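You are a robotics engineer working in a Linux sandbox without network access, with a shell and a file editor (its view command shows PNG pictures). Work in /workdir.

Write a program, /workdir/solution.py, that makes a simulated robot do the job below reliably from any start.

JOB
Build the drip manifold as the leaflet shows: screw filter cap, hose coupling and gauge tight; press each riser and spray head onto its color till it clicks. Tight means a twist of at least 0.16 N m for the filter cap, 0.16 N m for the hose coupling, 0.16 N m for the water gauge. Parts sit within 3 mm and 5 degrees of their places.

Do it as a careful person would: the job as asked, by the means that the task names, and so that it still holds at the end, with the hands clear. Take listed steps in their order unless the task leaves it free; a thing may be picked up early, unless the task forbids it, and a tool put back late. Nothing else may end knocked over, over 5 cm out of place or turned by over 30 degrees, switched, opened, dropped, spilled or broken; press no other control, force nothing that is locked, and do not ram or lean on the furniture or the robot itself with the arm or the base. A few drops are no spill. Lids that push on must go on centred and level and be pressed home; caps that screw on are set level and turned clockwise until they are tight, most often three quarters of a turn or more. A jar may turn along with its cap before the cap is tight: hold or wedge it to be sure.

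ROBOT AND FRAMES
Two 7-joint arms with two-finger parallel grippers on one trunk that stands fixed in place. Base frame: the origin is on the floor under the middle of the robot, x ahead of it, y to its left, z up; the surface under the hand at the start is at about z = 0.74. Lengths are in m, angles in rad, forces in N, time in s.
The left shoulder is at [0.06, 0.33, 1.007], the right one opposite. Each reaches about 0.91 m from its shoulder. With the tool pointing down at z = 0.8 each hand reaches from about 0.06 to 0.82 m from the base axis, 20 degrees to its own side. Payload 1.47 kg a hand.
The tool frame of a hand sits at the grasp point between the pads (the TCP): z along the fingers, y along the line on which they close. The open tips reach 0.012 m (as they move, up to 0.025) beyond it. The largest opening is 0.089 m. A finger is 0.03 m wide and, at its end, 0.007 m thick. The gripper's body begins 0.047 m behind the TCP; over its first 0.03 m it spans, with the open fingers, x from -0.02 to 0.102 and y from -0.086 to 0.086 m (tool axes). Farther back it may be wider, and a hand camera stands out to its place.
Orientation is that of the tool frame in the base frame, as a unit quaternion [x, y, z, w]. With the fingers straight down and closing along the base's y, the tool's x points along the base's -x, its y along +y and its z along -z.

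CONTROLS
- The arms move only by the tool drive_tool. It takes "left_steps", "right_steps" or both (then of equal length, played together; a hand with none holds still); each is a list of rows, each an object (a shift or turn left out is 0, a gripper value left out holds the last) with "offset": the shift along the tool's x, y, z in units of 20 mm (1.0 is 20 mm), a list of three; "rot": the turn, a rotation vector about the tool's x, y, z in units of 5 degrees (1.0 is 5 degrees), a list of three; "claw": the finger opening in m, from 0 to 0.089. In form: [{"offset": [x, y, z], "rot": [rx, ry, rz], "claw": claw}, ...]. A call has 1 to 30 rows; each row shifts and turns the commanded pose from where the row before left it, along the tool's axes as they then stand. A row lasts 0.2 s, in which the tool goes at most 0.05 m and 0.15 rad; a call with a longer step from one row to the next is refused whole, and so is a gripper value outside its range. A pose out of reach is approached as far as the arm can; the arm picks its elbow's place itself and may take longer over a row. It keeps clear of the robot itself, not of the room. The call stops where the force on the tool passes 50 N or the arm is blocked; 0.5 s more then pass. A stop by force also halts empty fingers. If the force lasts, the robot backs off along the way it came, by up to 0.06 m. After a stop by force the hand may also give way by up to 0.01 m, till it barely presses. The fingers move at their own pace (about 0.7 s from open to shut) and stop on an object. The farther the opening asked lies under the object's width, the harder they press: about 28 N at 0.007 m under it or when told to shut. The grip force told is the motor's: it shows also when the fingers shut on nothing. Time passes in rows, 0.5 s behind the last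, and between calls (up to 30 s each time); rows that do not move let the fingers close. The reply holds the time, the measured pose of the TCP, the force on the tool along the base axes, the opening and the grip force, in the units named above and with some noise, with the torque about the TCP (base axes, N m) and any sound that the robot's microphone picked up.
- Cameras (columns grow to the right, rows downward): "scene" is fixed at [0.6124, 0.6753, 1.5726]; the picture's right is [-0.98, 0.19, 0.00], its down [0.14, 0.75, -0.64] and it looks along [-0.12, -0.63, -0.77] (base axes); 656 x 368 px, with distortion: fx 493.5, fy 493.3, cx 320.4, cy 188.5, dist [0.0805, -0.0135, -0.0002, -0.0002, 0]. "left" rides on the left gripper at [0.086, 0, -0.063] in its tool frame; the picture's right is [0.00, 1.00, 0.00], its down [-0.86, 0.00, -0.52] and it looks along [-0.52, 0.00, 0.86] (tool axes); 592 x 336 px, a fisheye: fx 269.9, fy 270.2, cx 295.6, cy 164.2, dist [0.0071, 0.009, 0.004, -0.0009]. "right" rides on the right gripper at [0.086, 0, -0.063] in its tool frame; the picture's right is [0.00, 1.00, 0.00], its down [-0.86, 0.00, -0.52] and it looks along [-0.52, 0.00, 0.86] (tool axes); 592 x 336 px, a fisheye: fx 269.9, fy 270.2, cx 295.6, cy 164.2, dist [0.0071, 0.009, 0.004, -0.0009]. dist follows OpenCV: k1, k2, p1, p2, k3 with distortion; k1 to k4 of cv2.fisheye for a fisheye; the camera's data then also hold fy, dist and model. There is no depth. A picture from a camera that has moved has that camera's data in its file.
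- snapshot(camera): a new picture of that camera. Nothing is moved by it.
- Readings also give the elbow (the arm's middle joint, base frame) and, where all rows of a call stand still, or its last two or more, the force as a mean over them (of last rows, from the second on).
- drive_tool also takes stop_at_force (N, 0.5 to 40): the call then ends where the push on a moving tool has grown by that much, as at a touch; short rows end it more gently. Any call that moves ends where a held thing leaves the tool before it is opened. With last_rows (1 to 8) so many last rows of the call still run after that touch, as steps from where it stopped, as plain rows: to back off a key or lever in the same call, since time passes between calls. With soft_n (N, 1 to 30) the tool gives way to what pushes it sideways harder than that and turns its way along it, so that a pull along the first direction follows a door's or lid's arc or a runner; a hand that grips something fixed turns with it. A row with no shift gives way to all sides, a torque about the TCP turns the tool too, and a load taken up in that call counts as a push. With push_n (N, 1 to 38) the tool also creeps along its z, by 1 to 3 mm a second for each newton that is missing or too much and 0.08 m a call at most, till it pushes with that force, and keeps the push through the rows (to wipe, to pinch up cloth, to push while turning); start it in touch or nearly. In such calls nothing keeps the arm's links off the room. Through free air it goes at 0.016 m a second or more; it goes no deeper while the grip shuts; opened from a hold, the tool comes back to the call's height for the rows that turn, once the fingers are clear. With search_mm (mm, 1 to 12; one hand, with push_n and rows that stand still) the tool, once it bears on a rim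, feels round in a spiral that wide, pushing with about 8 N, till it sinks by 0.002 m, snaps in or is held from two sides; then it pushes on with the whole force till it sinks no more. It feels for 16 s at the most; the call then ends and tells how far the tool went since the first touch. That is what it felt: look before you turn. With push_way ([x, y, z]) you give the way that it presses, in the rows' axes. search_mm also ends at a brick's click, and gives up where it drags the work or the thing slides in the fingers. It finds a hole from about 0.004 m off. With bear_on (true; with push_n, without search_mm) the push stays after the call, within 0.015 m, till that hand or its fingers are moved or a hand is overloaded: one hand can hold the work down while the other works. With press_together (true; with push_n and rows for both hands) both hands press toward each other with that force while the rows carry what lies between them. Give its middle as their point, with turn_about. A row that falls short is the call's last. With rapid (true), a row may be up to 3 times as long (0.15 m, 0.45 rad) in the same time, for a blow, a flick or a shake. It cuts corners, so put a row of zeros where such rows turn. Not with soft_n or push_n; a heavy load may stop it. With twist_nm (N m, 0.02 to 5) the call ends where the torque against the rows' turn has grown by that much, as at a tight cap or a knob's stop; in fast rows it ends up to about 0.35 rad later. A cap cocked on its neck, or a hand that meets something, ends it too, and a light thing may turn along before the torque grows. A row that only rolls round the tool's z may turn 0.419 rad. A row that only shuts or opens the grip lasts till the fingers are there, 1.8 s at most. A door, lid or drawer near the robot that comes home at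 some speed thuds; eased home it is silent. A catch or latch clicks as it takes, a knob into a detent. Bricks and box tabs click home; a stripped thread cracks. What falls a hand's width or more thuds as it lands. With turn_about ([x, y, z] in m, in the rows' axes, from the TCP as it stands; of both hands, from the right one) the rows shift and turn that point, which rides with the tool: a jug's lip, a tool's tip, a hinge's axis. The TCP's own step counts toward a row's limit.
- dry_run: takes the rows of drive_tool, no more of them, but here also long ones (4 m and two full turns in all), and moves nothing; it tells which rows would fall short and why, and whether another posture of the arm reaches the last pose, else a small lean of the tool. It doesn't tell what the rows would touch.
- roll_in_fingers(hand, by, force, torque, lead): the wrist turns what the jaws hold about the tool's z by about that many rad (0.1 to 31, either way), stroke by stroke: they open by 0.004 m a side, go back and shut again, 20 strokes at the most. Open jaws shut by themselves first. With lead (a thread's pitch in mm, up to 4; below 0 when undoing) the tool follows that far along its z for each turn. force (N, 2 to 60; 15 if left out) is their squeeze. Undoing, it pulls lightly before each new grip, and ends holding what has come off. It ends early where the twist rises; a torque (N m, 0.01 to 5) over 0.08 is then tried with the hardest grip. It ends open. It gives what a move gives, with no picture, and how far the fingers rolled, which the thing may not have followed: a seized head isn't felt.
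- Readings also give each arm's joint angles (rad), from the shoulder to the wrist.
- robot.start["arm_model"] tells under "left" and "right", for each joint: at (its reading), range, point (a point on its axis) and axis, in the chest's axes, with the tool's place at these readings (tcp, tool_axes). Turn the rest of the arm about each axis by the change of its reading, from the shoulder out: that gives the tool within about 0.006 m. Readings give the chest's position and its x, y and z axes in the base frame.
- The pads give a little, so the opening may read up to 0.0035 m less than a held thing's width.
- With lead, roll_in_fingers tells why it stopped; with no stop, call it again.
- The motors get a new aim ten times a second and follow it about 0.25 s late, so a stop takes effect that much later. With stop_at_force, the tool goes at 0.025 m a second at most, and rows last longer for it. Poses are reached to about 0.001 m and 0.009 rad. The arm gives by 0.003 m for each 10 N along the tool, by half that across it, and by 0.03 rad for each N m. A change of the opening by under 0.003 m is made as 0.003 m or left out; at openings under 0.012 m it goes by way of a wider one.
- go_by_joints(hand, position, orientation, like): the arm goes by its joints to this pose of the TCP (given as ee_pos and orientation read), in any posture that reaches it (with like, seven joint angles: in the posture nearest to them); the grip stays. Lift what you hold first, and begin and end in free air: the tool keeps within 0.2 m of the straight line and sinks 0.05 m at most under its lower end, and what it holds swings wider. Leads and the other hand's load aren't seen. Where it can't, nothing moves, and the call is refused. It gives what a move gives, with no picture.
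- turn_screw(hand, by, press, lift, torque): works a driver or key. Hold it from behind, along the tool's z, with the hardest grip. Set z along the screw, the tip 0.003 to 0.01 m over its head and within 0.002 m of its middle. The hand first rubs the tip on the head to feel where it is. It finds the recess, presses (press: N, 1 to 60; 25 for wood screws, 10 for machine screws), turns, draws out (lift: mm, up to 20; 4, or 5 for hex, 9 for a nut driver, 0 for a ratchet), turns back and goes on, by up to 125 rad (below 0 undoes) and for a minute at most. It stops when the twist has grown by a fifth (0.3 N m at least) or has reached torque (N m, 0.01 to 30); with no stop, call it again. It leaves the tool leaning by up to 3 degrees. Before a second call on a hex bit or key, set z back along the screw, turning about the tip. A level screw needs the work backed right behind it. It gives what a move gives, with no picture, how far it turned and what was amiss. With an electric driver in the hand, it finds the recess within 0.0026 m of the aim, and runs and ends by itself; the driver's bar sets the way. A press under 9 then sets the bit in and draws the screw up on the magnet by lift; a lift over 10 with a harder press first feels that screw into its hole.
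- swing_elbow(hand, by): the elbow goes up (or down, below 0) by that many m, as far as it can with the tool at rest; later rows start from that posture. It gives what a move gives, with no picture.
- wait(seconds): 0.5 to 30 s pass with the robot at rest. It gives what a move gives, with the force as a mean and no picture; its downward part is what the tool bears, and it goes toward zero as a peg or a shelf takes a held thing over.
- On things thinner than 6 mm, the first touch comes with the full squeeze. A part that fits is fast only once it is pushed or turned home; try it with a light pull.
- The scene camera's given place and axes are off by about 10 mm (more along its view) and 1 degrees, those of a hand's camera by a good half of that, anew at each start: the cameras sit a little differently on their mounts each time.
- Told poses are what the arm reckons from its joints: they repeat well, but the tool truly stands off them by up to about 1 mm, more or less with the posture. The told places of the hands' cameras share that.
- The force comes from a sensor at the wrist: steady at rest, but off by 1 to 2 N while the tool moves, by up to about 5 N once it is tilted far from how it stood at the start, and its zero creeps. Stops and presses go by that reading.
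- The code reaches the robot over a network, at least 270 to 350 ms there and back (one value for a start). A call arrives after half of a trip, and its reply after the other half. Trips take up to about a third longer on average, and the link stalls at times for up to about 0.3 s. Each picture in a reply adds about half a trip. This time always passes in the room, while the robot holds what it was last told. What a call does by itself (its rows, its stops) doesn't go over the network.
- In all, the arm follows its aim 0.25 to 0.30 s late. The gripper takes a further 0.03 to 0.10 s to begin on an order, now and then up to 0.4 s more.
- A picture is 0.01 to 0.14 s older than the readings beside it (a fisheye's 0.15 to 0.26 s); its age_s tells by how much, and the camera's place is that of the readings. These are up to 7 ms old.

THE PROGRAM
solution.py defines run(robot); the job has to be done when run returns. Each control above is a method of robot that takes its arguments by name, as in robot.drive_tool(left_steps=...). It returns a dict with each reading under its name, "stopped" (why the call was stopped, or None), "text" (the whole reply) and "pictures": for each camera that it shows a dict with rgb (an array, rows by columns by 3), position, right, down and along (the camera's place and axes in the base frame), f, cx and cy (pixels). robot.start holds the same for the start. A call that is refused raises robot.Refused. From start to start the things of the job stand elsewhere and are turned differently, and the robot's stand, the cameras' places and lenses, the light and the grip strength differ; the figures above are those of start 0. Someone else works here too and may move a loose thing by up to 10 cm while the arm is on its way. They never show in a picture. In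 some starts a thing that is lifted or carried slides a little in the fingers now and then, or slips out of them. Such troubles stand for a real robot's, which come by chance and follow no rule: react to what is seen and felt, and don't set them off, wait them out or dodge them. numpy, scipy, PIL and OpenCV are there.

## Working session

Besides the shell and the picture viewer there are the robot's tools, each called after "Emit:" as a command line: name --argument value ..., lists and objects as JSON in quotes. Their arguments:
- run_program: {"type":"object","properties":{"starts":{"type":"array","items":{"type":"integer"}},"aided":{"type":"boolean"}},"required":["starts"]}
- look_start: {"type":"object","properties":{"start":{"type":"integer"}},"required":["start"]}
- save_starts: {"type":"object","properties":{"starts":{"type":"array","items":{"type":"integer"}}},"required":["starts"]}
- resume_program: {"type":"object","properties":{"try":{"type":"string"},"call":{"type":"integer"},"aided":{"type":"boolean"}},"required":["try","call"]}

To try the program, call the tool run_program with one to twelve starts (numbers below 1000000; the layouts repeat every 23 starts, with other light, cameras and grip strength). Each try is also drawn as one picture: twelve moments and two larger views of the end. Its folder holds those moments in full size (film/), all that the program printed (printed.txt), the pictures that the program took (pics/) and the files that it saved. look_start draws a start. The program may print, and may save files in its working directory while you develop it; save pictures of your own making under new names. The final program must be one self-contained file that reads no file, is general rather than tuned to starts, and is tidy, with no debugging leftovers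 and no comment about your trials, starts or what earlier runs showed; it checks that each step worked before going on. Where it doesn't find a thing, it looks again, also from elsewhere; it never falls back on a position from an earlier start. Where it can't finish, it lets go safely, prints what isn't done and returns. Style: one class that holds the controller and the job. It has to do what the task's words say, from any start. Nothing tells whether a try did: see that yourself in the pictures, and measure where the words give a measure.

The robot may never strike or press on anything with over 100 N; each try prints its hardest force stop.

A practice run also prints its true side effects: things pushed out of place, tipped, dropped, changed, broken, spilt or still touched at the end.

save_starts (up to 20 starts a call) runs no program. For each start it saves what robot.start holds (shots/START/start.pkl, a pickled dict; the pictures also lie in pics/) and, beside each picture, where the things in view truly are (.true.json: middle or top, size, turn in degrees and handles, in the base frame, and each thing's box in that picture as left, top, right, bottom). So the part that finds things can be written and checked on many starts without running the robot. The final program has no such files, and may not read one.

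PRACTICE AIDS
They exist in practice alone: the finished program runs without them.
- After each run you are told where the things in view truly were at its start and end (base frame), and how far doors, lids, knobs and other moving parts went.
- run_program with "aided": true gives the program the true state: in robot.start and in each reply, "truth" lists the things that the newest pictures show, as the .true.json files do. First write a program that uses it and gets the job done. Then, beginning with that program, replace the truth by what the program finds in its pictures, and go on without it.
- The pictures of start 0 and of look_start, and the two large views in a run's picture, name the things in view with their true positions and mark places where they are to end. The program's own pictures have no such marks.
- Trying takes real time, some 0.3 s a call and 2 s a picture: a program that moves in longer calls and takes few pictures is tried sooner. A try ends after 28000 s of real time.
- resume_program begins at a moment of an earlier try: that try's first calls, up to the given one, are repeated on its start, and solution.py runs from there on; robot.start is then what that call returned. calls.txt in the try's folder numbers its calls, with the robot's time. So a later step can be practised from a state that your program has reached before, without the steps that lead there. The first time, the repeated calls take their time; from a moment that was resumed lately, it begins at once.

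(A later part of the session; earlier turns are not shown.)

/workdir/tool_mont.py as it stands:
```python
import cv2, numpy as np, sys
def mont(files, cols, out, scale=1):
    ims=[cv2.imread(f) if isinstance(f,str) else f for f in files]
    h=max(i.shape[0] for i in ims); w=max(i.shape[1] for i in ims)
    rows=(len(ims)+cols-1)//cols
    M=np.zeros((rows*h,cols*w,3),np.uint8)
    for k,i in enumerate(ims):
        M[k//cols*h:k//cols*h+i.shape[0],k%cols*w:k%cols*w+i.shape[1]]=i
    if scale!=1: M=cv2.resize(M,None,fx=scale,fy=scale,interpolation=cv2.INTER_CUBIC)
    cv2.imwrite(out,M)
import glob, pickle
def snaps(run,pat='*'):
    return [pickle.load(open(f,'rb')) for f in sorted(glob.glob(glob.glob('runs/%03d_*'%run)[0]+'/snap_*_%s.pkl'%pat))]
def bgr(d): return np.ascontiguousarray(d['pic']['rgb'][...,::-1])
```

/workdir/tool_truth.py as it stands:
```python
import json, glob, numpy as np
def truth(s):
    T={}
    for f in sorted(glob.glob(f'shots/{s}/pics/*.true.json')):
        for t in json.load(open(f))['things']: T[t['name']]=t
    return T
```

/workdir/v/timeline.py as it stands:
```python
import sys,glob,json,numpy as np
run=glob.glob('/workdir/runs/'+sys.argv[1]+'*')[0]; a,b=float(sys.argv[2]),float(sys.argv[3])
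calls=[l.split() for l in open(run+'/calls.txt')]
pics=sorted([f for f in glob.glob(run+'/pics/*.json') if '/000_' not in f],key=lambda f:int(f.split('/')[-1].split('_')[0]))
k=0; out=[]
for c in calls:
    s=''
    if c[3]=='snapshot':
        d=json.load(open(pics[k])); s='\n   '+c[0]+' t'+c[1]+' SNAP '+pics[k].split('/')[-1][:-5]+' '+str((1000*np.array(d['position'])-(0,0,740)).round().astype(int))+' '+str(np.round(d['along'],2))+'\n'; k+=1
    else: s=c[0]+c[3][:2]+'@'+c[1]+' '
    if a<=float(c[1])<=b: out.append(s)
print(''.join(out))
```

View /workdir/runs/067_start285/film.png

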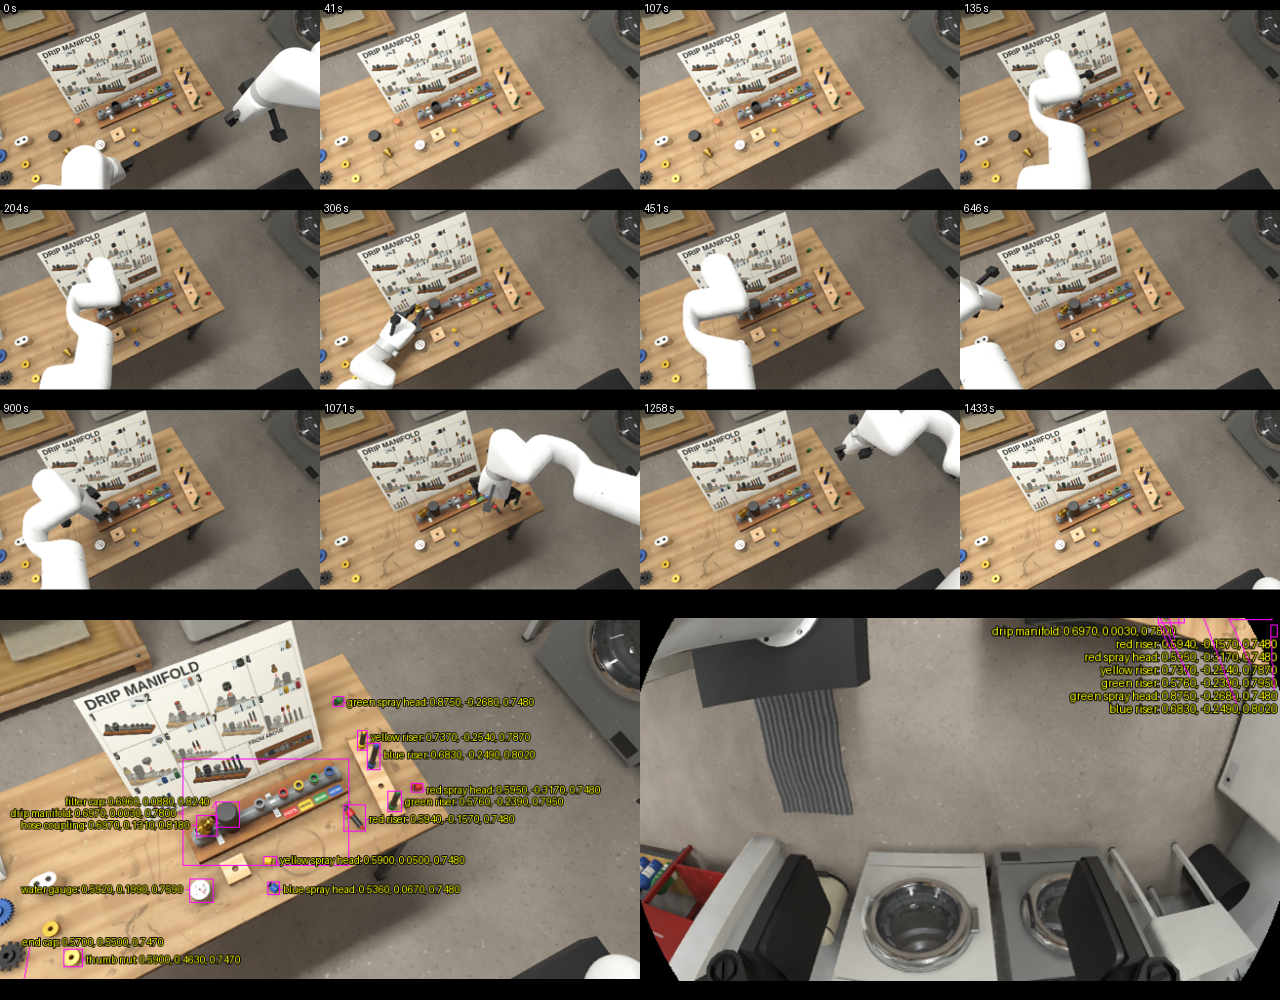

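```bash
cd /workdir && python3 v/timeline.py 067_start285 270 520; cat v/m.py; sed -n 1,3p runs/067_start285/calls.txt
```

```text
127dr@272.4 128dr@273.5 129dr@274.7 130dr@275.8 131dr@276.9 132dr@278.2 133dr@279.9 134dr@281.6 135dr@282.1 136dr@286.0 
   137 t286.4 SNAP 163_left [526 290 127] [ 0.73  0.24 -0.64]
138dr@289.4 
   139 t289.8 SNAP 166_left [531 292  85] [ 0.73  0.24 -0.64]
140dr@292.1 141dr@293.4 
   142 t293.8 SNAP 169_left [531 292  62] [ 0.73  0.24 -0.64]
143dr@295.5 144dr@296.5 145dr@299.8 146dr@300.6 147dr@306.3 
   148 t306.6 SNAP 176_left [668 206 200] [ 0.39 -0.71 -0.59]
149dr@308.9 
   150 t309.2 SNAP 178_left [668 201 178] [ 0.39 -0.71 -0.59]
151dr@310.8 152dr@312.9 
   153 t313.3 SNAP 181_left [668 200 174] [ 0.4  -0.7  -0.59]
154dr@315.2 155dr@317.0 156dr@317.7 157dr@324.6 158dr@327.4 159dr@329.0 
   160 t329.4 SNAP 189_left [637 196 184] [ 0.39 -0.34 -0.85]
161dr@330.2 162dr@337.1 
   163 t337.5 SNAP 192_left [739  83 307] [-0.18  0.32 -0.93]
164dr@338.9 165dr@342.6 
   166 t343.1 SNAP 196_left [763 178 307] [-0.31 -0.18 -0.93]
167dr@345.6 168dr@349.7 
   169 t350.1 SNAP 199_left [591  28 306] [-0.09  0.35 -0.93]
170dr@353.0 171dr@357.1 172dr@357.7 173dr@364.0 
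   174 t364.4 SNAP 205_right [737 -26 317] [-0.17  0.1  -0.98]
175dr@367.8 176dr@374.6 177dr@375.2 178dr@379.1 
   179 t379.5 SNAP 210_left [773 277 316] [-0.05  0.19 -0.98]
180dr@382.8 181dr@386.7 
   182 t387.1 SNAP 214_left [730 342 308] [-0.34 -0.09 -0.93]
183dr@389.8 184dr@393.9 185dr@394.4 186dr@398.6 
   187 t399.1 SNAP 219_right [590 -39 306] [-0.09 -0.35 -0.93]
188dr@402.8 189dr@406.6 
   190 t406.9 SNAP 222_right [ 830 -344  307] [-0.35  0.1  -0.93]
191dr@410.8 192dr@415.2 
   193 t415.6 SNAP 226_right [ 663 -268  308] [-0.   -0.36 -0.93]
194dr@421.7 195dr@425.2 196dr@425.8 197dr@430.2 
   198 t430.6 SNAP 231_left [770 161 305] [-0.35 -0.09 -0.93]
199dr@451.3 200dr@455.4 
   201 t455.8 SNAP 235_left [695  64 309] [ 0.    0.35 -0.94]
202dr@458.9 203dr@464.4 204dr@465.5 
   205 t465.9 SNAP 239_left [675 516 179] [-0.14 -0.26 -0.96]
206dr@466.9 207dr@469.9 
   208 t470.2 SNAP 242_left [722 476 308] [-0.36  0.   -0.93]
209dr@472.2 210dr@476.3 
   211 t476.7 SNAP 246_left [636 410 306] [ 0.09  0.35 -0.93]
212dr@478.7 213dr@482.8 
   214 t483.1 SNAP 249_left [733 324 307] [-0.36  0.   -0.93]
215dr@486.1 216dr@490.2 
   217 t490.6 SNAP 252_left [725 171 249] [ 0.2   0.75 -0.63]
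218dr@493.2 219dr@497.2 
   220 t497.5 SNAP 255_left [640  76 306] [-0.35  0.09 -0.93]
221dr@500.9 222dr@505.0 223dr@505.6 224dr@510.4 
   225 t510.8 SNAP 261_right [704  30 314] [ 0.   -0.2  -0.98]
226dr@514.3 227dr@517.6 
   228 t518.0 SNAP 264_right [640 -89 307] [-0.35 -0.09 -0.93]

import sys,glob
from tool_mont import mont
run=glob.glob('/workdir/runs/'+sys.argv[1]+'*')[0]
mont([glob.glob(f'{run}/pics/{int(k):03d}_*.png')[0] for k in sys.argv[3:]],int(sys.argv[2]),'/workdir/v/m.png',0.7)
1 2.0 s dry_run
2 5.7 s drive_tool
3 6.2 s dry_run
```

```bash
cd /workdir && PYTHONPATH=. python3 v/m.py 067_start285 3 163 166 169 176 178 181 189 192 196 && cat src/b2_parts.py
```

```text
Traceback (most recent call last):
  File "/workdir/v/m.py", line 2, in <module>
    from tool_mont import mont
  File "/workdir/tool_mont.py", line 1, in <module>
    import cv2, numpy as np, sys
ModuleNotFoundError: No module named 'cv2'
```

View /workdir/v/m.png

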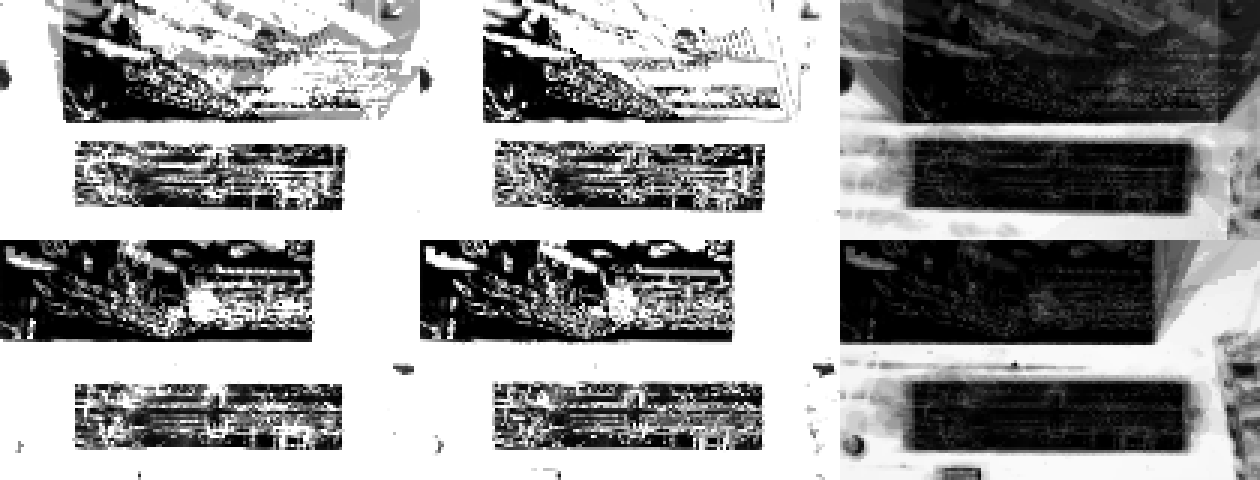

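```bash
cd /workdir && ./py v/m.py 067_start285 3 163 166 169 176 178 181 189 192 196 && cat src/b2_parts.py
```

```text
# ---------------------------------------------------------------- the kit

COLOURS = ('red', 'yellow', 'green', 'blue')
INLET, HOUSING, GAUGE_PORT = -150, -85, -15
SOCKETS = dict(zip(COLOURS, (40, 77, 114, 151)))
RISER_LENGTHS = dict(zip(COLOURS, (66, 81, 96, 111)))
RISER_FOOT, RISER_BLOCK_TOP = 50, 19
MANIFOLD = [
    box((-179.6, -44.8, 0), (179.6, 44.8, 18), 'board'),
    lathe((-169, 0, 'grey'), (-169, 15.5, 'grey'), (-134.5, 15.5, 'grey'), (-134.5, 13.5, 'grey'),
          (164.5, 13.5, 'grey'), (164.5, 15.7, 'grey'), (174.5, 15.7, 'grey'), (174.5, 0),
          at=pose(31.4 * Z) @ about(Y, 90)),
    lathe((31, 14, 'grey'), (60, 14, 'grey'), (60, 9.7, 'grey'), (72, 9.7, 'grey'), (72, 0),
          at=pose(INLET * X)),
    lathe((18, 20.9, 'black'), (69, 20.9, 'black'), (69, 16, 'black'), (79.5, 16, 'black'), (79.5, 0),
          at=pose(HOUSING * X)),
    lathe((31, 10.8, 'grey'), (64, 10.8, 'grey'), (64, 0), at=pose(GAUGE_PORT * X)),
    *(box((x - 15.6, -42, 18), (x + 15.6, -22.2, 18.3), colour) for colour, x in SOCKETS.items()),
    *(lathe((31, 10.3, 'grey'), (56.5, 10.3, colour), (61.1, 10.3, colour), (61.1, 6.3, colour),
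            (59.9, 6.3, 'grey'), (RISER_FOOT, 6.3, 'grey'), (RISER_FOOT, 0), at=pose(x * X))
      for colour, x in SOCKETS.items()),
]
GAUGE_BLOCK = box((-25, -25, 0), (25, 25, 17), 'pale wood')
SCREEN = lathe((0, 0, 'rust'), (0, 11.5, 'unknown'), (1.7, 12.9, 'rust'), (6.7, 12.9, 'unknown'), (21.2, 12.9, 'rust'),
               (24.8, 12.9, 'unknown'), (39.3, 12.9, 'rust'), (44.3, 12.9, 'unknown'), (46, 11.5, 'rust'), (46, 0))
FAR_SCREEN = lathe((0, 0, 'orange'), (0, 12.9, 'orange'), (6.3, 12.9, 'unknown'), (39.3, 12.9, 'orange'),
                   (44.3, 12.9, 'orange'), (46, 11.5, 'orange'), (46, 0))
CAP = lathe((0, 0, 'dark'), (0, 21.5, 'dark'), (25.4, 21.5, 'dark'), (28, 19.5, 'dark'), (28, 0))
COUPLING = lathe((0, 0, 'brass'), (0, 15, 'brass'), (14, 15, 'brass'), (14, 12.5, 'brass'),
                 (17, 12.5, 'brass'), (17, 8.7, 'brass'), (28.5, 8.7, 'brass'), (28.5, 7.5, 'brass'),
                 (33, 7.5, 'dark'), (35, 7.5, 'brass'), (40, 7.5, 'brass'), (40, 0))
STEM = (0, 0, 'gold'), (0, 5, 'gold'), (11, 5, 'gold'), (11, 8.4, 'gold'), (18, 8.4, 'steel'), (18, 19, 'unknown')
GAUGE = lathe(*STEM, (20, 21, 'unknown'), (36.5, 21, 'slate'), (37.9, 19.2, 'bright'), (37.9, 1.7, 'dark'), (37.9, 0))
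FAR_GAUGE = lathe(*STEM, (20, 21, 'unknown'), (38, 19.8, 'white'), (38, 0))
LYING_GAUGE = lathe(*STEM[:-1], (18, 19, 'steel'), (20, 21, 'steel'), (37, 21, 'steel'), (38, 19.8, 'steel'), (38, 0))


def riser_shape(top, colour):
    return lathe((0, 0, 'unknown'), (0, 3.6, 'unknown'), (2.2, 5.6, 'dark'), (12.2, 5.6, colour),
                 (12.2, 7.9, colour), (13, 8.8, colour), (27.3, 8.8, colour), (28.1, 7.9, colour),
                 (28.1, 6.25, 'dark'), (top - 8.6, 6.25, 'dark'), (top - 8.6, 4, colour),
                 (top - 1.2, 4, colour), (top, 2.8, colour), (top, 0))


def head_shape(colour, groove):
    return lathe((9, 0, 'dark'), (9, 4, 'dark'), (1.5, 4, colour), (0, 5.5, colour), (0, 8.3, colour),
                 (13.4, 8.3, colour), (14.7, 6.7, groove), (14.7, 2.3, 'dark'), (17.5, 2.3, groove),
                 (20.3, 8, colour), (20.8, 8, colour), (20.8, 0))


def resting(piece, tilt, floor=0.0):
    """The piece's pose when it lies at this tilt with its middle over the origin."""
    lying = about(Y, tilt) @ pose(-piece.middle[:3])
    return raised(lying, floor - apply(lying, convex_bits(piece).reshape(-1, 3))[:, 2].min())


def new_part(name, piece, paint, spot, tilts, floor=0.0, pitch=0.0, pushes=(), from_afar=None, lying=None,
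             shading=None, marks=(), propped=(), **figures):
    """A part of the kit.

    It rests at one of the tilts (upright on this floor) and is found by a paint round a spot of its axis,
    unless marks give another paint, spot and radius for that tilt. After a fall it may also be propped on a
    block, at a tilt and a floor. It may look like another piece from afar, or like another piece and paint
    when lying.

    It is gripped over a span of its axis where it has a width, no lower than lowest. It goes onto a port: its
    foot meets the rim, has gone in once below taken, is set down to its seat, and ends at home. On the way it
    gets pushes: each a force, and the height over the rim that the foot has to be under. A spray head stays
    upright only once it is wedged.
    """
    top, radius = piece.profile.max(0)
    return Record(name=name, piece=piece, paint=paint, spot=spot, top=top, radius=radius, pitch=pitch, pushes=pushes,
                  from_afar=from_afar or piece, lying=lying, shading=shading, **figures,
                  marks=[dict(marks).get(tilt, (paint, spot, radius)) for tilt in tilts],
                  rests=np.array([resting(piece, tilt, 0 if tilt else floor) for tilt in tilts]),
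                  propped=[resting(piece, *way) for way in propped], state='lost', at=None, known=False)


def kit():
    """The parts, in the leaflet's order."""
    firmly, to_wedge = ((10, 2), (16, -1.5)), ((10, 5), (15, 5), (19, 5))
    parts = [
        new_part('filter screen', SCREEN, 'orange', 45, (0, 90), span=(36, 46), width=25.6, lowest=36.5,
                 port=HOUSING, rim=80, taken=63, seat=46, home=46, pushes=firmly, from_afar=FAR_SCREEN),
        new_part('filter cap', CAP, 'slate', 27, (0, 90), span=(7, 28), width=44, lowest=6,
                 port=HOUSING, rim=80, taken=80, seat=78, home=70, pitch=2, marks={90: ('dark', 14, 21)}),
        new_part('hose coupling', COUPLING, 'brass', 12, (104, 0, 180), span=(0, 14), width=30, lowest=-7,
                 port=INLET, rim=73, taken=73, seat=71, home=62, pitch=2),
        new_part('water gauge', GAUGE, 'white', 38, (0, 51, 90, 180), span=(21, 38), width=42, lowest=4,
                 port=GAUGE_PORT, rim=64, taken=62, seat=60, home=54, pitch=1.5,
                 from_afar=FAR_GAUGE, lying=(LYING_GAUGE, 'steel'),
                 marks={51: ('steel', 28, 16), 90: ('steel', 28, 16), 180: ('gold', 10, 8)}),
    ]
    near = {colour: 'gold' if colour == 'yellow' else colour for colour in COLOURS}
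    for colour, top in RISER_LENGTHS.items():
        parts.append(new_part(colour + ' riser', riser_shape(top, near[colour]), colour, 20,
                              (0, 90 + np.degrees(3.1 / (top - 36))), floor=7,
                              propped=((90, 16.4), (90 + np.degrees(np.arcsin(23.3 / (top - 29))), 0)),
                              span=(top - 36, top - 9), width=12.5, lowest=30,
                              port=SOCKETS[colour], rim=61.5, taken=56.7, seat=RISER_FOOT + 2, home=RISER_FOOT,
                              pushes=firmly, from_afar=riser_shape(top, colour)))
    for colour, top in RISER_LENGTHS.items():
        rim = RISER_FOOT + top
        parts.append(new_part(colour + ' spray head', head_shape(near[colour], near[colour]), colour, 10,
                              (90, 0, 180), span=(0, 13), width=16.6, lowest=-30,
                              port=SOCKETS[colour], rim=rim, taken=rim - 1.5, seat=rim - 3.5, home=rim - 9,
                              pushes=to_wedge, from_afar=head_shape(colour, colour),
                              shading=head_shape(colour, 'dark')))
    return parts


def middle_of(part, at):
    return place_of(at @ pose(part.top / 2 * Z))


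def end_for_end(part, at):
    return at @ pose(part.top * Z, np.pi * X)


def floor_under(part, at):
    return apply(at, convex_bits(part.piece).reshape(-1, 3))[:, 2].min()


def hold_of(part, slant, along, depth):
    """The part's pose in the tool's axes when the point that far along it lies this deep in the fingers."""
    inside = pose((fingertip(part.width) - np.asarray(depth))[..., None] * Z)
    return inside @ about(Y, 180 - slant) @ pose(-np.asarray(along)[..., None] * Z)


def pad_corners(part, holds):
    """The corners of the pads in the part's axes."""
    return apply(inverse(holds), grid((-15, 15), (0,), fingertip(part.width) - np.array([0, 30])))


def holds_for(part, rest):
    """The best hold at each slant for the part where it rests like this, and the cost of each."""
    tip, (low, high) = fingertip(part.width), part.span
    lying, floor = abs(rest[2, 2]) < 0.9, floor_under(part, rest)
    choices = grid(np.arange(low - 10, high + 10, 1.0), np.arange(0, 16, 0.5))
    holds, costs = [], []
    for slant in np.outer((-1, 1), np.arange(40, 101, 5)).flat if lying else np.arange(-30, 31, 10):
        trial = hold_of(part, slant, *choices.T)
        line = apply(trial, np.linspace(low, high, 14)[:, None] * Z)
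        inside = np.clip(np.minimum(15 - np.abs(line[..., 0]), tip - line[..., 2]) / 5, 0, 1)
        middle = (line * inside[..., None]).sum(1) / (inside.sum(1)[:, None] + 1e-9)
        cost = (4 * (1 - inside.mean(1)) + 0.05 * np.abs(middle[:, 0]) + 0.01 * np.abs(tip - middle[:, 2] - 12)
                + (0 if lying else abs(slant) / 15))
        pads = pad_corners(part, trial)
        floors = [apply(rest @ about(Z, spin), pads)[..., 2].min(1) for spin in (0, 180)]
        cost[(pads[..., 2].min(1) < part.lowest) | (np.maximum(*floors) < floor + 1.3)] = np.inf
        cost[line[:, -1, 2] < -20] = np.inf
        if cost.min() < 2.5 or not lying:
            holds.append(trial[cost.argmin()])
            costs.append(cost.min())
    return np.array(holds), np.array(costs)


def makeshift_holds(part):
    """Widths, holds and costs of pinches that will do for moving a part: across it, or from end to end.

    A part that stands on its head is best taken askew, so that it can be laid on its side. Pads on a riser's
    shaft must keep off its collar.
    """
    across, ends = about(Y, np.arange(0, 360, 15))[:, None], about(X, (-90, 90))[:, None]
    kinds = [(part.width, across, np.linspace(*part.span, 5)[1:-1])]
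    if abs(part.at[2, 2]) < 0.3 and part.top < OPEN - 7:
        kinds.append((part.top, ends, [part.top / 2]))
    if 'riser' in part.name:
        kinds.append((2 * part.radius, across, [part.spot]))
    shift, depth = grid((-13, -9, -5, 0, 5, 9, 13), (3, 5, 7, 11)).T
    for width, turns, alongs in kinds:
        inside = pose(np.outer(shift, X) + np.outer(fingertip(width) - depth, Z))
        holds = inside[:, None] @ (turns @ pose(-np.outer(alongs, Z))).reshape(-1, 4, 4)
        askew = 20 * np.abs(holds[..., 2, 2] - 0.7) * (part.at[2, 2] < -0.9)
        holds, cost = holds.reshape(-1, 4, 4), ((np.abs(shift) / 8 + 6 / depth)[:, None] + askew).ravel()
        if 'riser' in part.name and width == part.width:
            cost[pad_corners(part, holds)[..., 2].min(1) < part.lowest] = np.inf
        yield width, holds, cost


def turning_hold(part, slant):
    """The deepest hold at this slant that stays above the port, with the axis through the pads."""
    depth, angle = 12, np.radians(slant)
    return hold_of(part, slant, max(part.span[0] - 1, 1) + depth * np.cos(angle) + 15 * abs(np.sin(angle)), depth)
```

View /workdir/v/m.png

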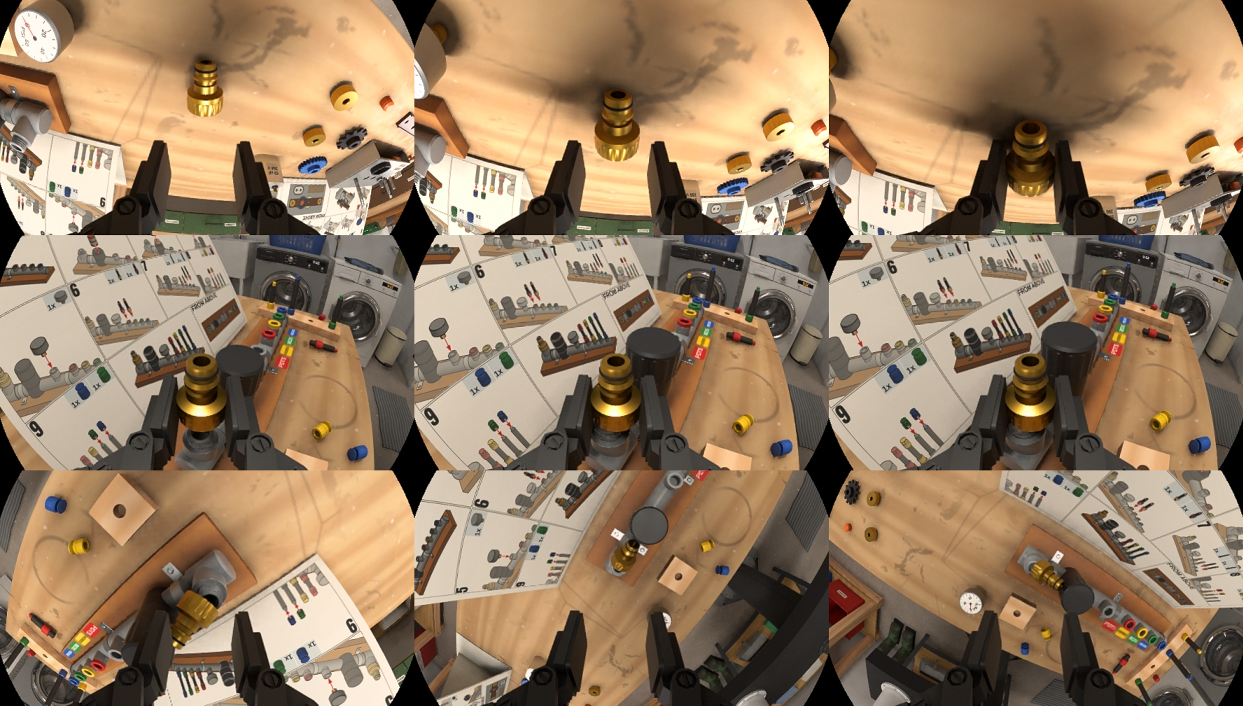

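```bash
cd /workdir && cat dev/debug.py; cat dev/state.py | head -80
```

```text
# ======== development only
import resource, builtins, time, pickle, traceback
_log=open('log.txt','w')
def print(*a,**k): builtins.print(*a,**k,file=_log,flush=True)
np.set_printoptions(linewidth=220,suppress=True,precision=2)
_R=Record(n=0,A=None,T={},part=None)
def _c(t): return (1000*(np.array(t['centre'])-TABLE)).round(1)
def _d(a,b):
    m=inverse(a)@b; return np.r_[place_of(m),np.degrees(turn_of(m))]
def _wrap(name,fmt):
    f=globals()[name]
    def g(*a,**k):
        r=f(*a,**k); print('     ',name,*fmt(a,r)); return r
    globals()[name]=g
_wrap('search',lambda a,r:(a[0].name,'%.2f'%r[0],None if r[1] is None else (middle_of(a[0],r[1]),r[1][:3,2])))
_wrap('confirm',lambda a,r:('%.2f'%r[0],middle_of(a[0],r[1]),'moved',middle_of(a[0],r[1])-middle_of(a[0],a[1]),'axis',r[1][:3,2],round(a[1][:3,2]@r[1][:3,2],3)))
_wrap('refit',lambda a,r:('%.2f'%r[0],_d(a[1],r[1])[[0,1,2,5]],'at',r[1][:2,3],'%.2f'%np.degrees(turn_of(r[1])[2])))
_rh=refit_hold
def refit_hold(*a): r=_rh(*a); _R.H.append(r); return r
class Proxy:
    def __init__(s,r): s.r=r; s.start=r.start; s.Refused=r.Refused
    def __getattr__(s,name):
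        def f(**k):
            _R.n+=1; r=getattr(s.r,name)(**k)
            if name=='dry_run' and 'fall short' in r['text']: print(_R.n,'dry_run',r['text'][:400].replace('\n',' '))
            elif name=='snapshot':
                T={t['name']:t for t in r.get('truth',())}; _R.T.update(T); _R.now=T; m=T.get('drip manifold'); t=_R.part and T.get(_R.part.name)
                print(_R.n,'snapshot',k['camera'],*(['TRUE man',_c(m)[:2],m['yaw']] if m else []),*(['TRUE part',_c(t),t['yaw'],t['tilt']] if t else []))
            elif name!='dry_run':
                h=k.get('hand') or [x for x in HANDS if x+'_steps' in k][0]
                extra=[l for l in r['text'].split('\n') if l and not l.startswith(('left','right','chest','time','stops so far'))]
                print(_R.n,h[0],len(k.get(h+'_steps',())),{a:(round(b,2) if isinstance(b,float) else b) for a,b in k.items() if 'steps' not in a and a not in('push_way','soft_n')} or '','t',r['time'],(1000*(r[h+'_ee_pos']-TABLE)).round(1),'F',np.array(r[h+'_wrist_force']),'T',np.array(r[h+'_torque']),'w %.1f'%(1000*r[h+'_width']),'q',np.array(r[h+'_joint angles']) if len(k.get(h+'_steps',()))>8 else r[h+'_joint angles'][6],extra or '')
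            return r
        return f
class Debug(Assembler):
    def advance(s,part):
        _R.part=part
        print('==',part.name,part.state,'call',_R.n,'t',s.state['time'],'cpu %.0f'%time.process_time())
        pickle.dump({k:v for k,v in vars(s).items() if k not in('robot','state','table','room','clutter','survey','fit','close_ups')},open('state_%03d.pkl'%_R.n,'wb'))
        return Assembler.advance(s,part)
    def locate(s,P,G):
        r=Assembler.locate(s,P,G); print('      calibrate',r,len(P),r and place_of(s.manifold),*(_d(np.eye(4),m) for m in s.mounts.values())); return r
    def survey(s):
        Assembler.survey(s); print('      told mounts',*(np.median(v,0)*[[1],[57.3]] for v in s.told_mounts.values())); pickle.dump((np.packbits(s.table),np.packbits(s.clutter>0)),open('maps.pkl','wb'))
    def snapshot(s,hand):
        p=Assembler.snapshot(s,hand)
        pickle.dump(dict(opening=s.opening(hand),tool=p.tool,camera=p.camera,manifold=s.manifold,held=s.held and (s.held.part.name,s.held.hold),parts={q.name:(q.state,q.at) for q in s.parts}),open('snap_%03d.pkl'%_R.n,'wb'))
        return p
    def check_hold(s,p):
        h=s.held; part=h.part; old=h.hold; _R.H=[]; Assembler.check_hold(s,p); t=_R.now.get(part.name)
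        print('      hold',np.array([e[0] for e in _R.H]),middle_of(part,h.hold)-middle_of(part,old),'%.1f'%np.degrees(turn_of(h.hold@inverse(old)))[1],'SLID' if len(_R.H)>4 else '',*(['true-old',apply(inverse(p.tool),_c(t)[None])[0]-middle_of(part,old),'tilt %.0f'%np.degrees(np.arccos(min(1,(p.tool@old)[2,2]))),t['tilt']] if t else []))
    def choose_pick(s,part):
        w=Assembler.choose_pick(s,part); w and print('   pick',w.hand,'width',w.width,round(w.opening-w.width),'slant',round(np.degrees(np.arctan2(w.hold[0,2],-w.hold[2,2]))),'direct',w.direct,'clutter',w.clutter,'z',w.tool[:3,2],w.joints); return w
    def choose_stroke(s,part):
        w=Assembler.choose_stroke(s,part); print('   stroke',w.hand,'slant',round(np.degrees(np.arctan2(w.hold[0,2],-w.hold[2,2]))),'angle %.2f'%w.angle,w.joints); return w
    def choose_place(s,maps):
        r=Assembler.choose_place(s,maps); print('   place',middle_of(s.held.part,r[0]),r[0][:3,2],'z',r[1][:3,2]); return r
    def push_down(s,hand,force,bias):
        Assembler.push_down(s,hand,force,bias)
        if s.held: p=s.held.part; print('      foot',place_of(inverse(s.over_port(p,p.rim))@pose(s.foot())),'tilt %.1f'%np.degrees(np.arccos(min(1,(s.tool(hand)@s.held.hold)[2,2]))))
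def run(robot):
    _R.A=A=Debug(Proxy(robot))
    try:
        if RESUME:
            vars(A).update(pickle.load(open(RESUME+'/state_%03d.pkl'%CALL,'rb'))); t,c=pickle.load(open(RESUME+'/maps.pkl','rb')); _R.n=CALL
            for old,new in zip(A.parts,kit()): vars(old).update({k:v for k,v in vars(new).items() if k not in('state','at','known')})
            A.table=np.unpackbits(t)[:SPOTS[...,0].size].reshape(SPOTS.shape[:2])>0; A.clutter=np.int16(55)*np.unpackbits(c).reshape(MAP_SIZE); A.room=room_to_roll(A.table,A.fixtures); A.survey=lambda:pickle.dump((t,c),open('maps.pkl','wb'))
            pass
        A.build()
    except Exception: print(traceback.format_exc())
    print('END t',A.state['time'],'cpu %.0f'%time.process_time(),'rss',resource.getrusage(0).ru_maxrss//1024)
    builtins.print(''.join(l for l in open('log.txt') if l.startswith(('Giving','Not done','The mani','END','Traceback')))[-300:])
# offline Assembler from a saved state: A=load('021_start0',call=None)
import glob,json,pickle,time,os
exec(open('core.py').read())
from tool_mont import mont
from tool_truth import truth
np.set_printoptions(linewidth=200,suppress=True,precision=2)
def rundir(p): return sorted(glob.glob('runs/'+p+'*'),key=len)[0]
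_pf=picture_from
def picture_from(d,hand,opening=None,tool=None):
    p=_pf(d,hand)
    if opening is not None:
        p.tool=p.told@inverse(CAMERA) if tool is None else tool; p.camera=p.told; p.fingers=moved(finger_shape(opening),p.tool)
    return p
class Fake:
    def __init__(s,start): s.start=start; s.Refused=KeyError
def load(prefix,call=None):
    run=rundir(prefix); s=int(run.split('start')[1])%23
    A=Assembler(Fake(pickle.load(open(f'shots/{s}/start.pkl','rb'))))
    f=sorted(glob.glob(run+'/state_*.pkl'),key=lambda f:int(f.split('_')[-1][:-4]))[-1] if call is None else run+'/state_%03d.pkl'%call
    vars(A).update(pickle.load(open(f,'rb'))); t,c=pickle.load(open(run+'/maps.pkl','rb'))
    for old,new in zip(A.parts,kit()): vars(old).update({k:v for k,v in vars(new).items() if k not in('state','at')})
    A.table=np.unpackbits(t)[:SPOTS[...,0].size].reshape(SPOTS.shape[:2])>0; A.clutter=np.int16(55)*np.unpackbits(c).reshape(MAP_SIZE)
    A.P={p.name:p for p in A.parts}; A.room=room_to_roll(A.table,A.fixtures)
    return A
def topmap(A,centre=None,r=None,k=1):
    h=heights_of(A.things()); im=np.full(h.shape+(3,),60,np.uint8)
    im[np.kron(A.table,np.ones((2,2)))>0]=(150,180,200); im[A.clutter>0]=(200,120,200)
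    c=cv2.applyColorMap(np.uint8(np.clip(h*2,0,255)),cv2.COLORMAP_JET); im[h>0]=c[h>0]
    if centre is not None:
        i,j=cells_of(np.array(centre,float)); r=int(r/2); im=im[max(i-r,0):i+r,max(j-r,0):j+r]
    return cv2.resize(np.ascontiguousarray(im[::-1,::-1]),None,fx=k,fy=k,interpolation=cv2.INTER_NEAREST)
def snap(prefix,call):
    run=rundir(prefix); S=sorted(glob.glob(run+'/snap_*.pkl'),key=lambda f:int(f.split('_')[-1][:-4])); F=[f for f in sorted(glob.glob(run+'/pics/*.png'),key=lambda f:int(f.split('/')[-1].split('_')[0])) if '/000_' not in f and 'scene' not in f]
    k=S.index(run+'/snap_%03d.pkl'%call); m=pickle.load(open(S[k],'rb')); f=F[k+len(F)-len(S)]
    d=json.load(open(f[:-3]+'json')); d['rgb']=cv2.imread(f)[...,::-1]; d['position']=np.array(d['position'])
    p=picture_from(d,f.split('_')[-1][:-4],m['opening'],m.get('tool')); p.camera=m['camera']; p.meta=m; p.file=f
    return p
def bgr(p): return np.ascontiguousarray(p.rgb[...,::-1])
def draw(picture,shape,at,k=4,roi=None,in_the_way=(),size=None):
    e=outline(shape,inverse(picture.camera)@at,picture,in_the_way)
    im=np.clip(picture.rgb*picture.gains*175,0,255).astype(np.uint8)[...,::-1]
    if not len(e.points): return np.zeros((size or 50,size or 50,3),np.uint8)
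    lo=e.pixels.min(0)-8; hi=e.pixels.max(0)+8
    if roi is not None: c=project(picture,apply(inverse(picture.camera)@at,np.array([roi[0]],float)))[0]; lo=c-roi[1]; hi=c+roi[1]
    if size: c=(lo+hi)/2; r=(hi-lo).max()/2; lo=c-r; hi=c+r; k=size/(2*r)
    out=cv2.warpAffine(np.ascontiguousarray(im),np.array([[k,0,-k*lo[0]],[0,k,-k*lo[1]]]),tuple(int(round(v)) for v in (hi-lo)*k),flags=cv2.INTER_CUBIC)
    miss,w=search_edges(picture,e,2)
    for u,ww in zip(e.pixels,w): cv2.circle(out,tuple(int(round(v*8)) for v in (u-lo)*k),9,(255,255,255) if ww>.4 else (255,0,255),-1,cv2.LINE_AA,3)
    return out
def survey_pics(prefix):
    run=rundir(prefix); first=min(int(f.split('_')[-1][:-4]) for f in glob.glob(run+'/state_*.pkl')); A=load(prefix,first)
    P=[snap(prefix,c) for c in sorted(int(f.split('_')[-1][:-4]) for f in glob.glob(run+'/snap_*.pkl')) if c<=first]
    for p in P: p.camera=p.told@A.mounts[p.hand]
    return A,P
def tpose(t): return pose((*(1000*np.array(t['centre'][:2])),0))@about(Z,t['yaw'])
def set_joints(A,hand,q,opening=None):
    A.state=dict(A.state); t=forward(A.arms[hand],np.array([q],float))[0][0]
    A.state[hand+'_joint angles']=np.array(q); A.state[hand+'_ee_pos']=place_of(t)/1000+TABLE; A.state[hand+'_orientation']=Rotation.from_matrix(t[:3,:3]).as_quat()
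    if opening is not None: A.state[hand+'_width']=opening/1000
    return t
def why_routes(A,hand,maps,goal,joints):
    import inspect
    src=open('core.py').read(); i=src.index('    def routes('); j=src.index('    def follow(')
    import textwrap; code=textwrap.dedent(src[i:j]).replace("        if reached.all() and not intrusion","        print(level,'unreached',np.flatnonzero(~reached),'of',len(reached),'hit',np.flatnonzero(intrusion(maps,points,2))[[0,-1]] if intrusion(maps,points,2).any() else '',len(points),intrusion(maps,points,2).max().round())\n        if reached.all() and not intrusion")
    g=dict(globals()); exec(code,g); return g['routes'](A,hand,maps,goal,joints)
def raw_pic(f,opening=88.7):
    d=json.load(open(f[:-3]+'json')); d['rgb']=cv2.imread(f)[...,::-1]; d['position']=np.array(d['position'])
    p=picture_from(d,f.split('_')[-1][:-4],opening); p.file=f; return p
def resurvey(prefix):
    """Redo the survey of a run without state files from its pictures."""
    run=rundir(prefix); s=int(run.split('start')[1])%23
    A=Assembler(Fake(pickle.load(open(f'shots/{s}/start.pkl','rb'))))
    F=[f for f in sorted(glob.glob(run+'/pics/*.png'),key=lambda f:int(f.split('/')[-1].split('_')[0])) if 'scene' not in f]
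    P=[raw_pic(f) for f in F[:16]]
    def fm():
        assert A.locate(P[:2],FAINT); return P[:2]
    A.find_manifold=fm; A.tour=lambda:P[2:]; A.survey(); A.P={p.name:p for p in A.parts}; A.pics=P; A.rest=F[16:]
    return A
```

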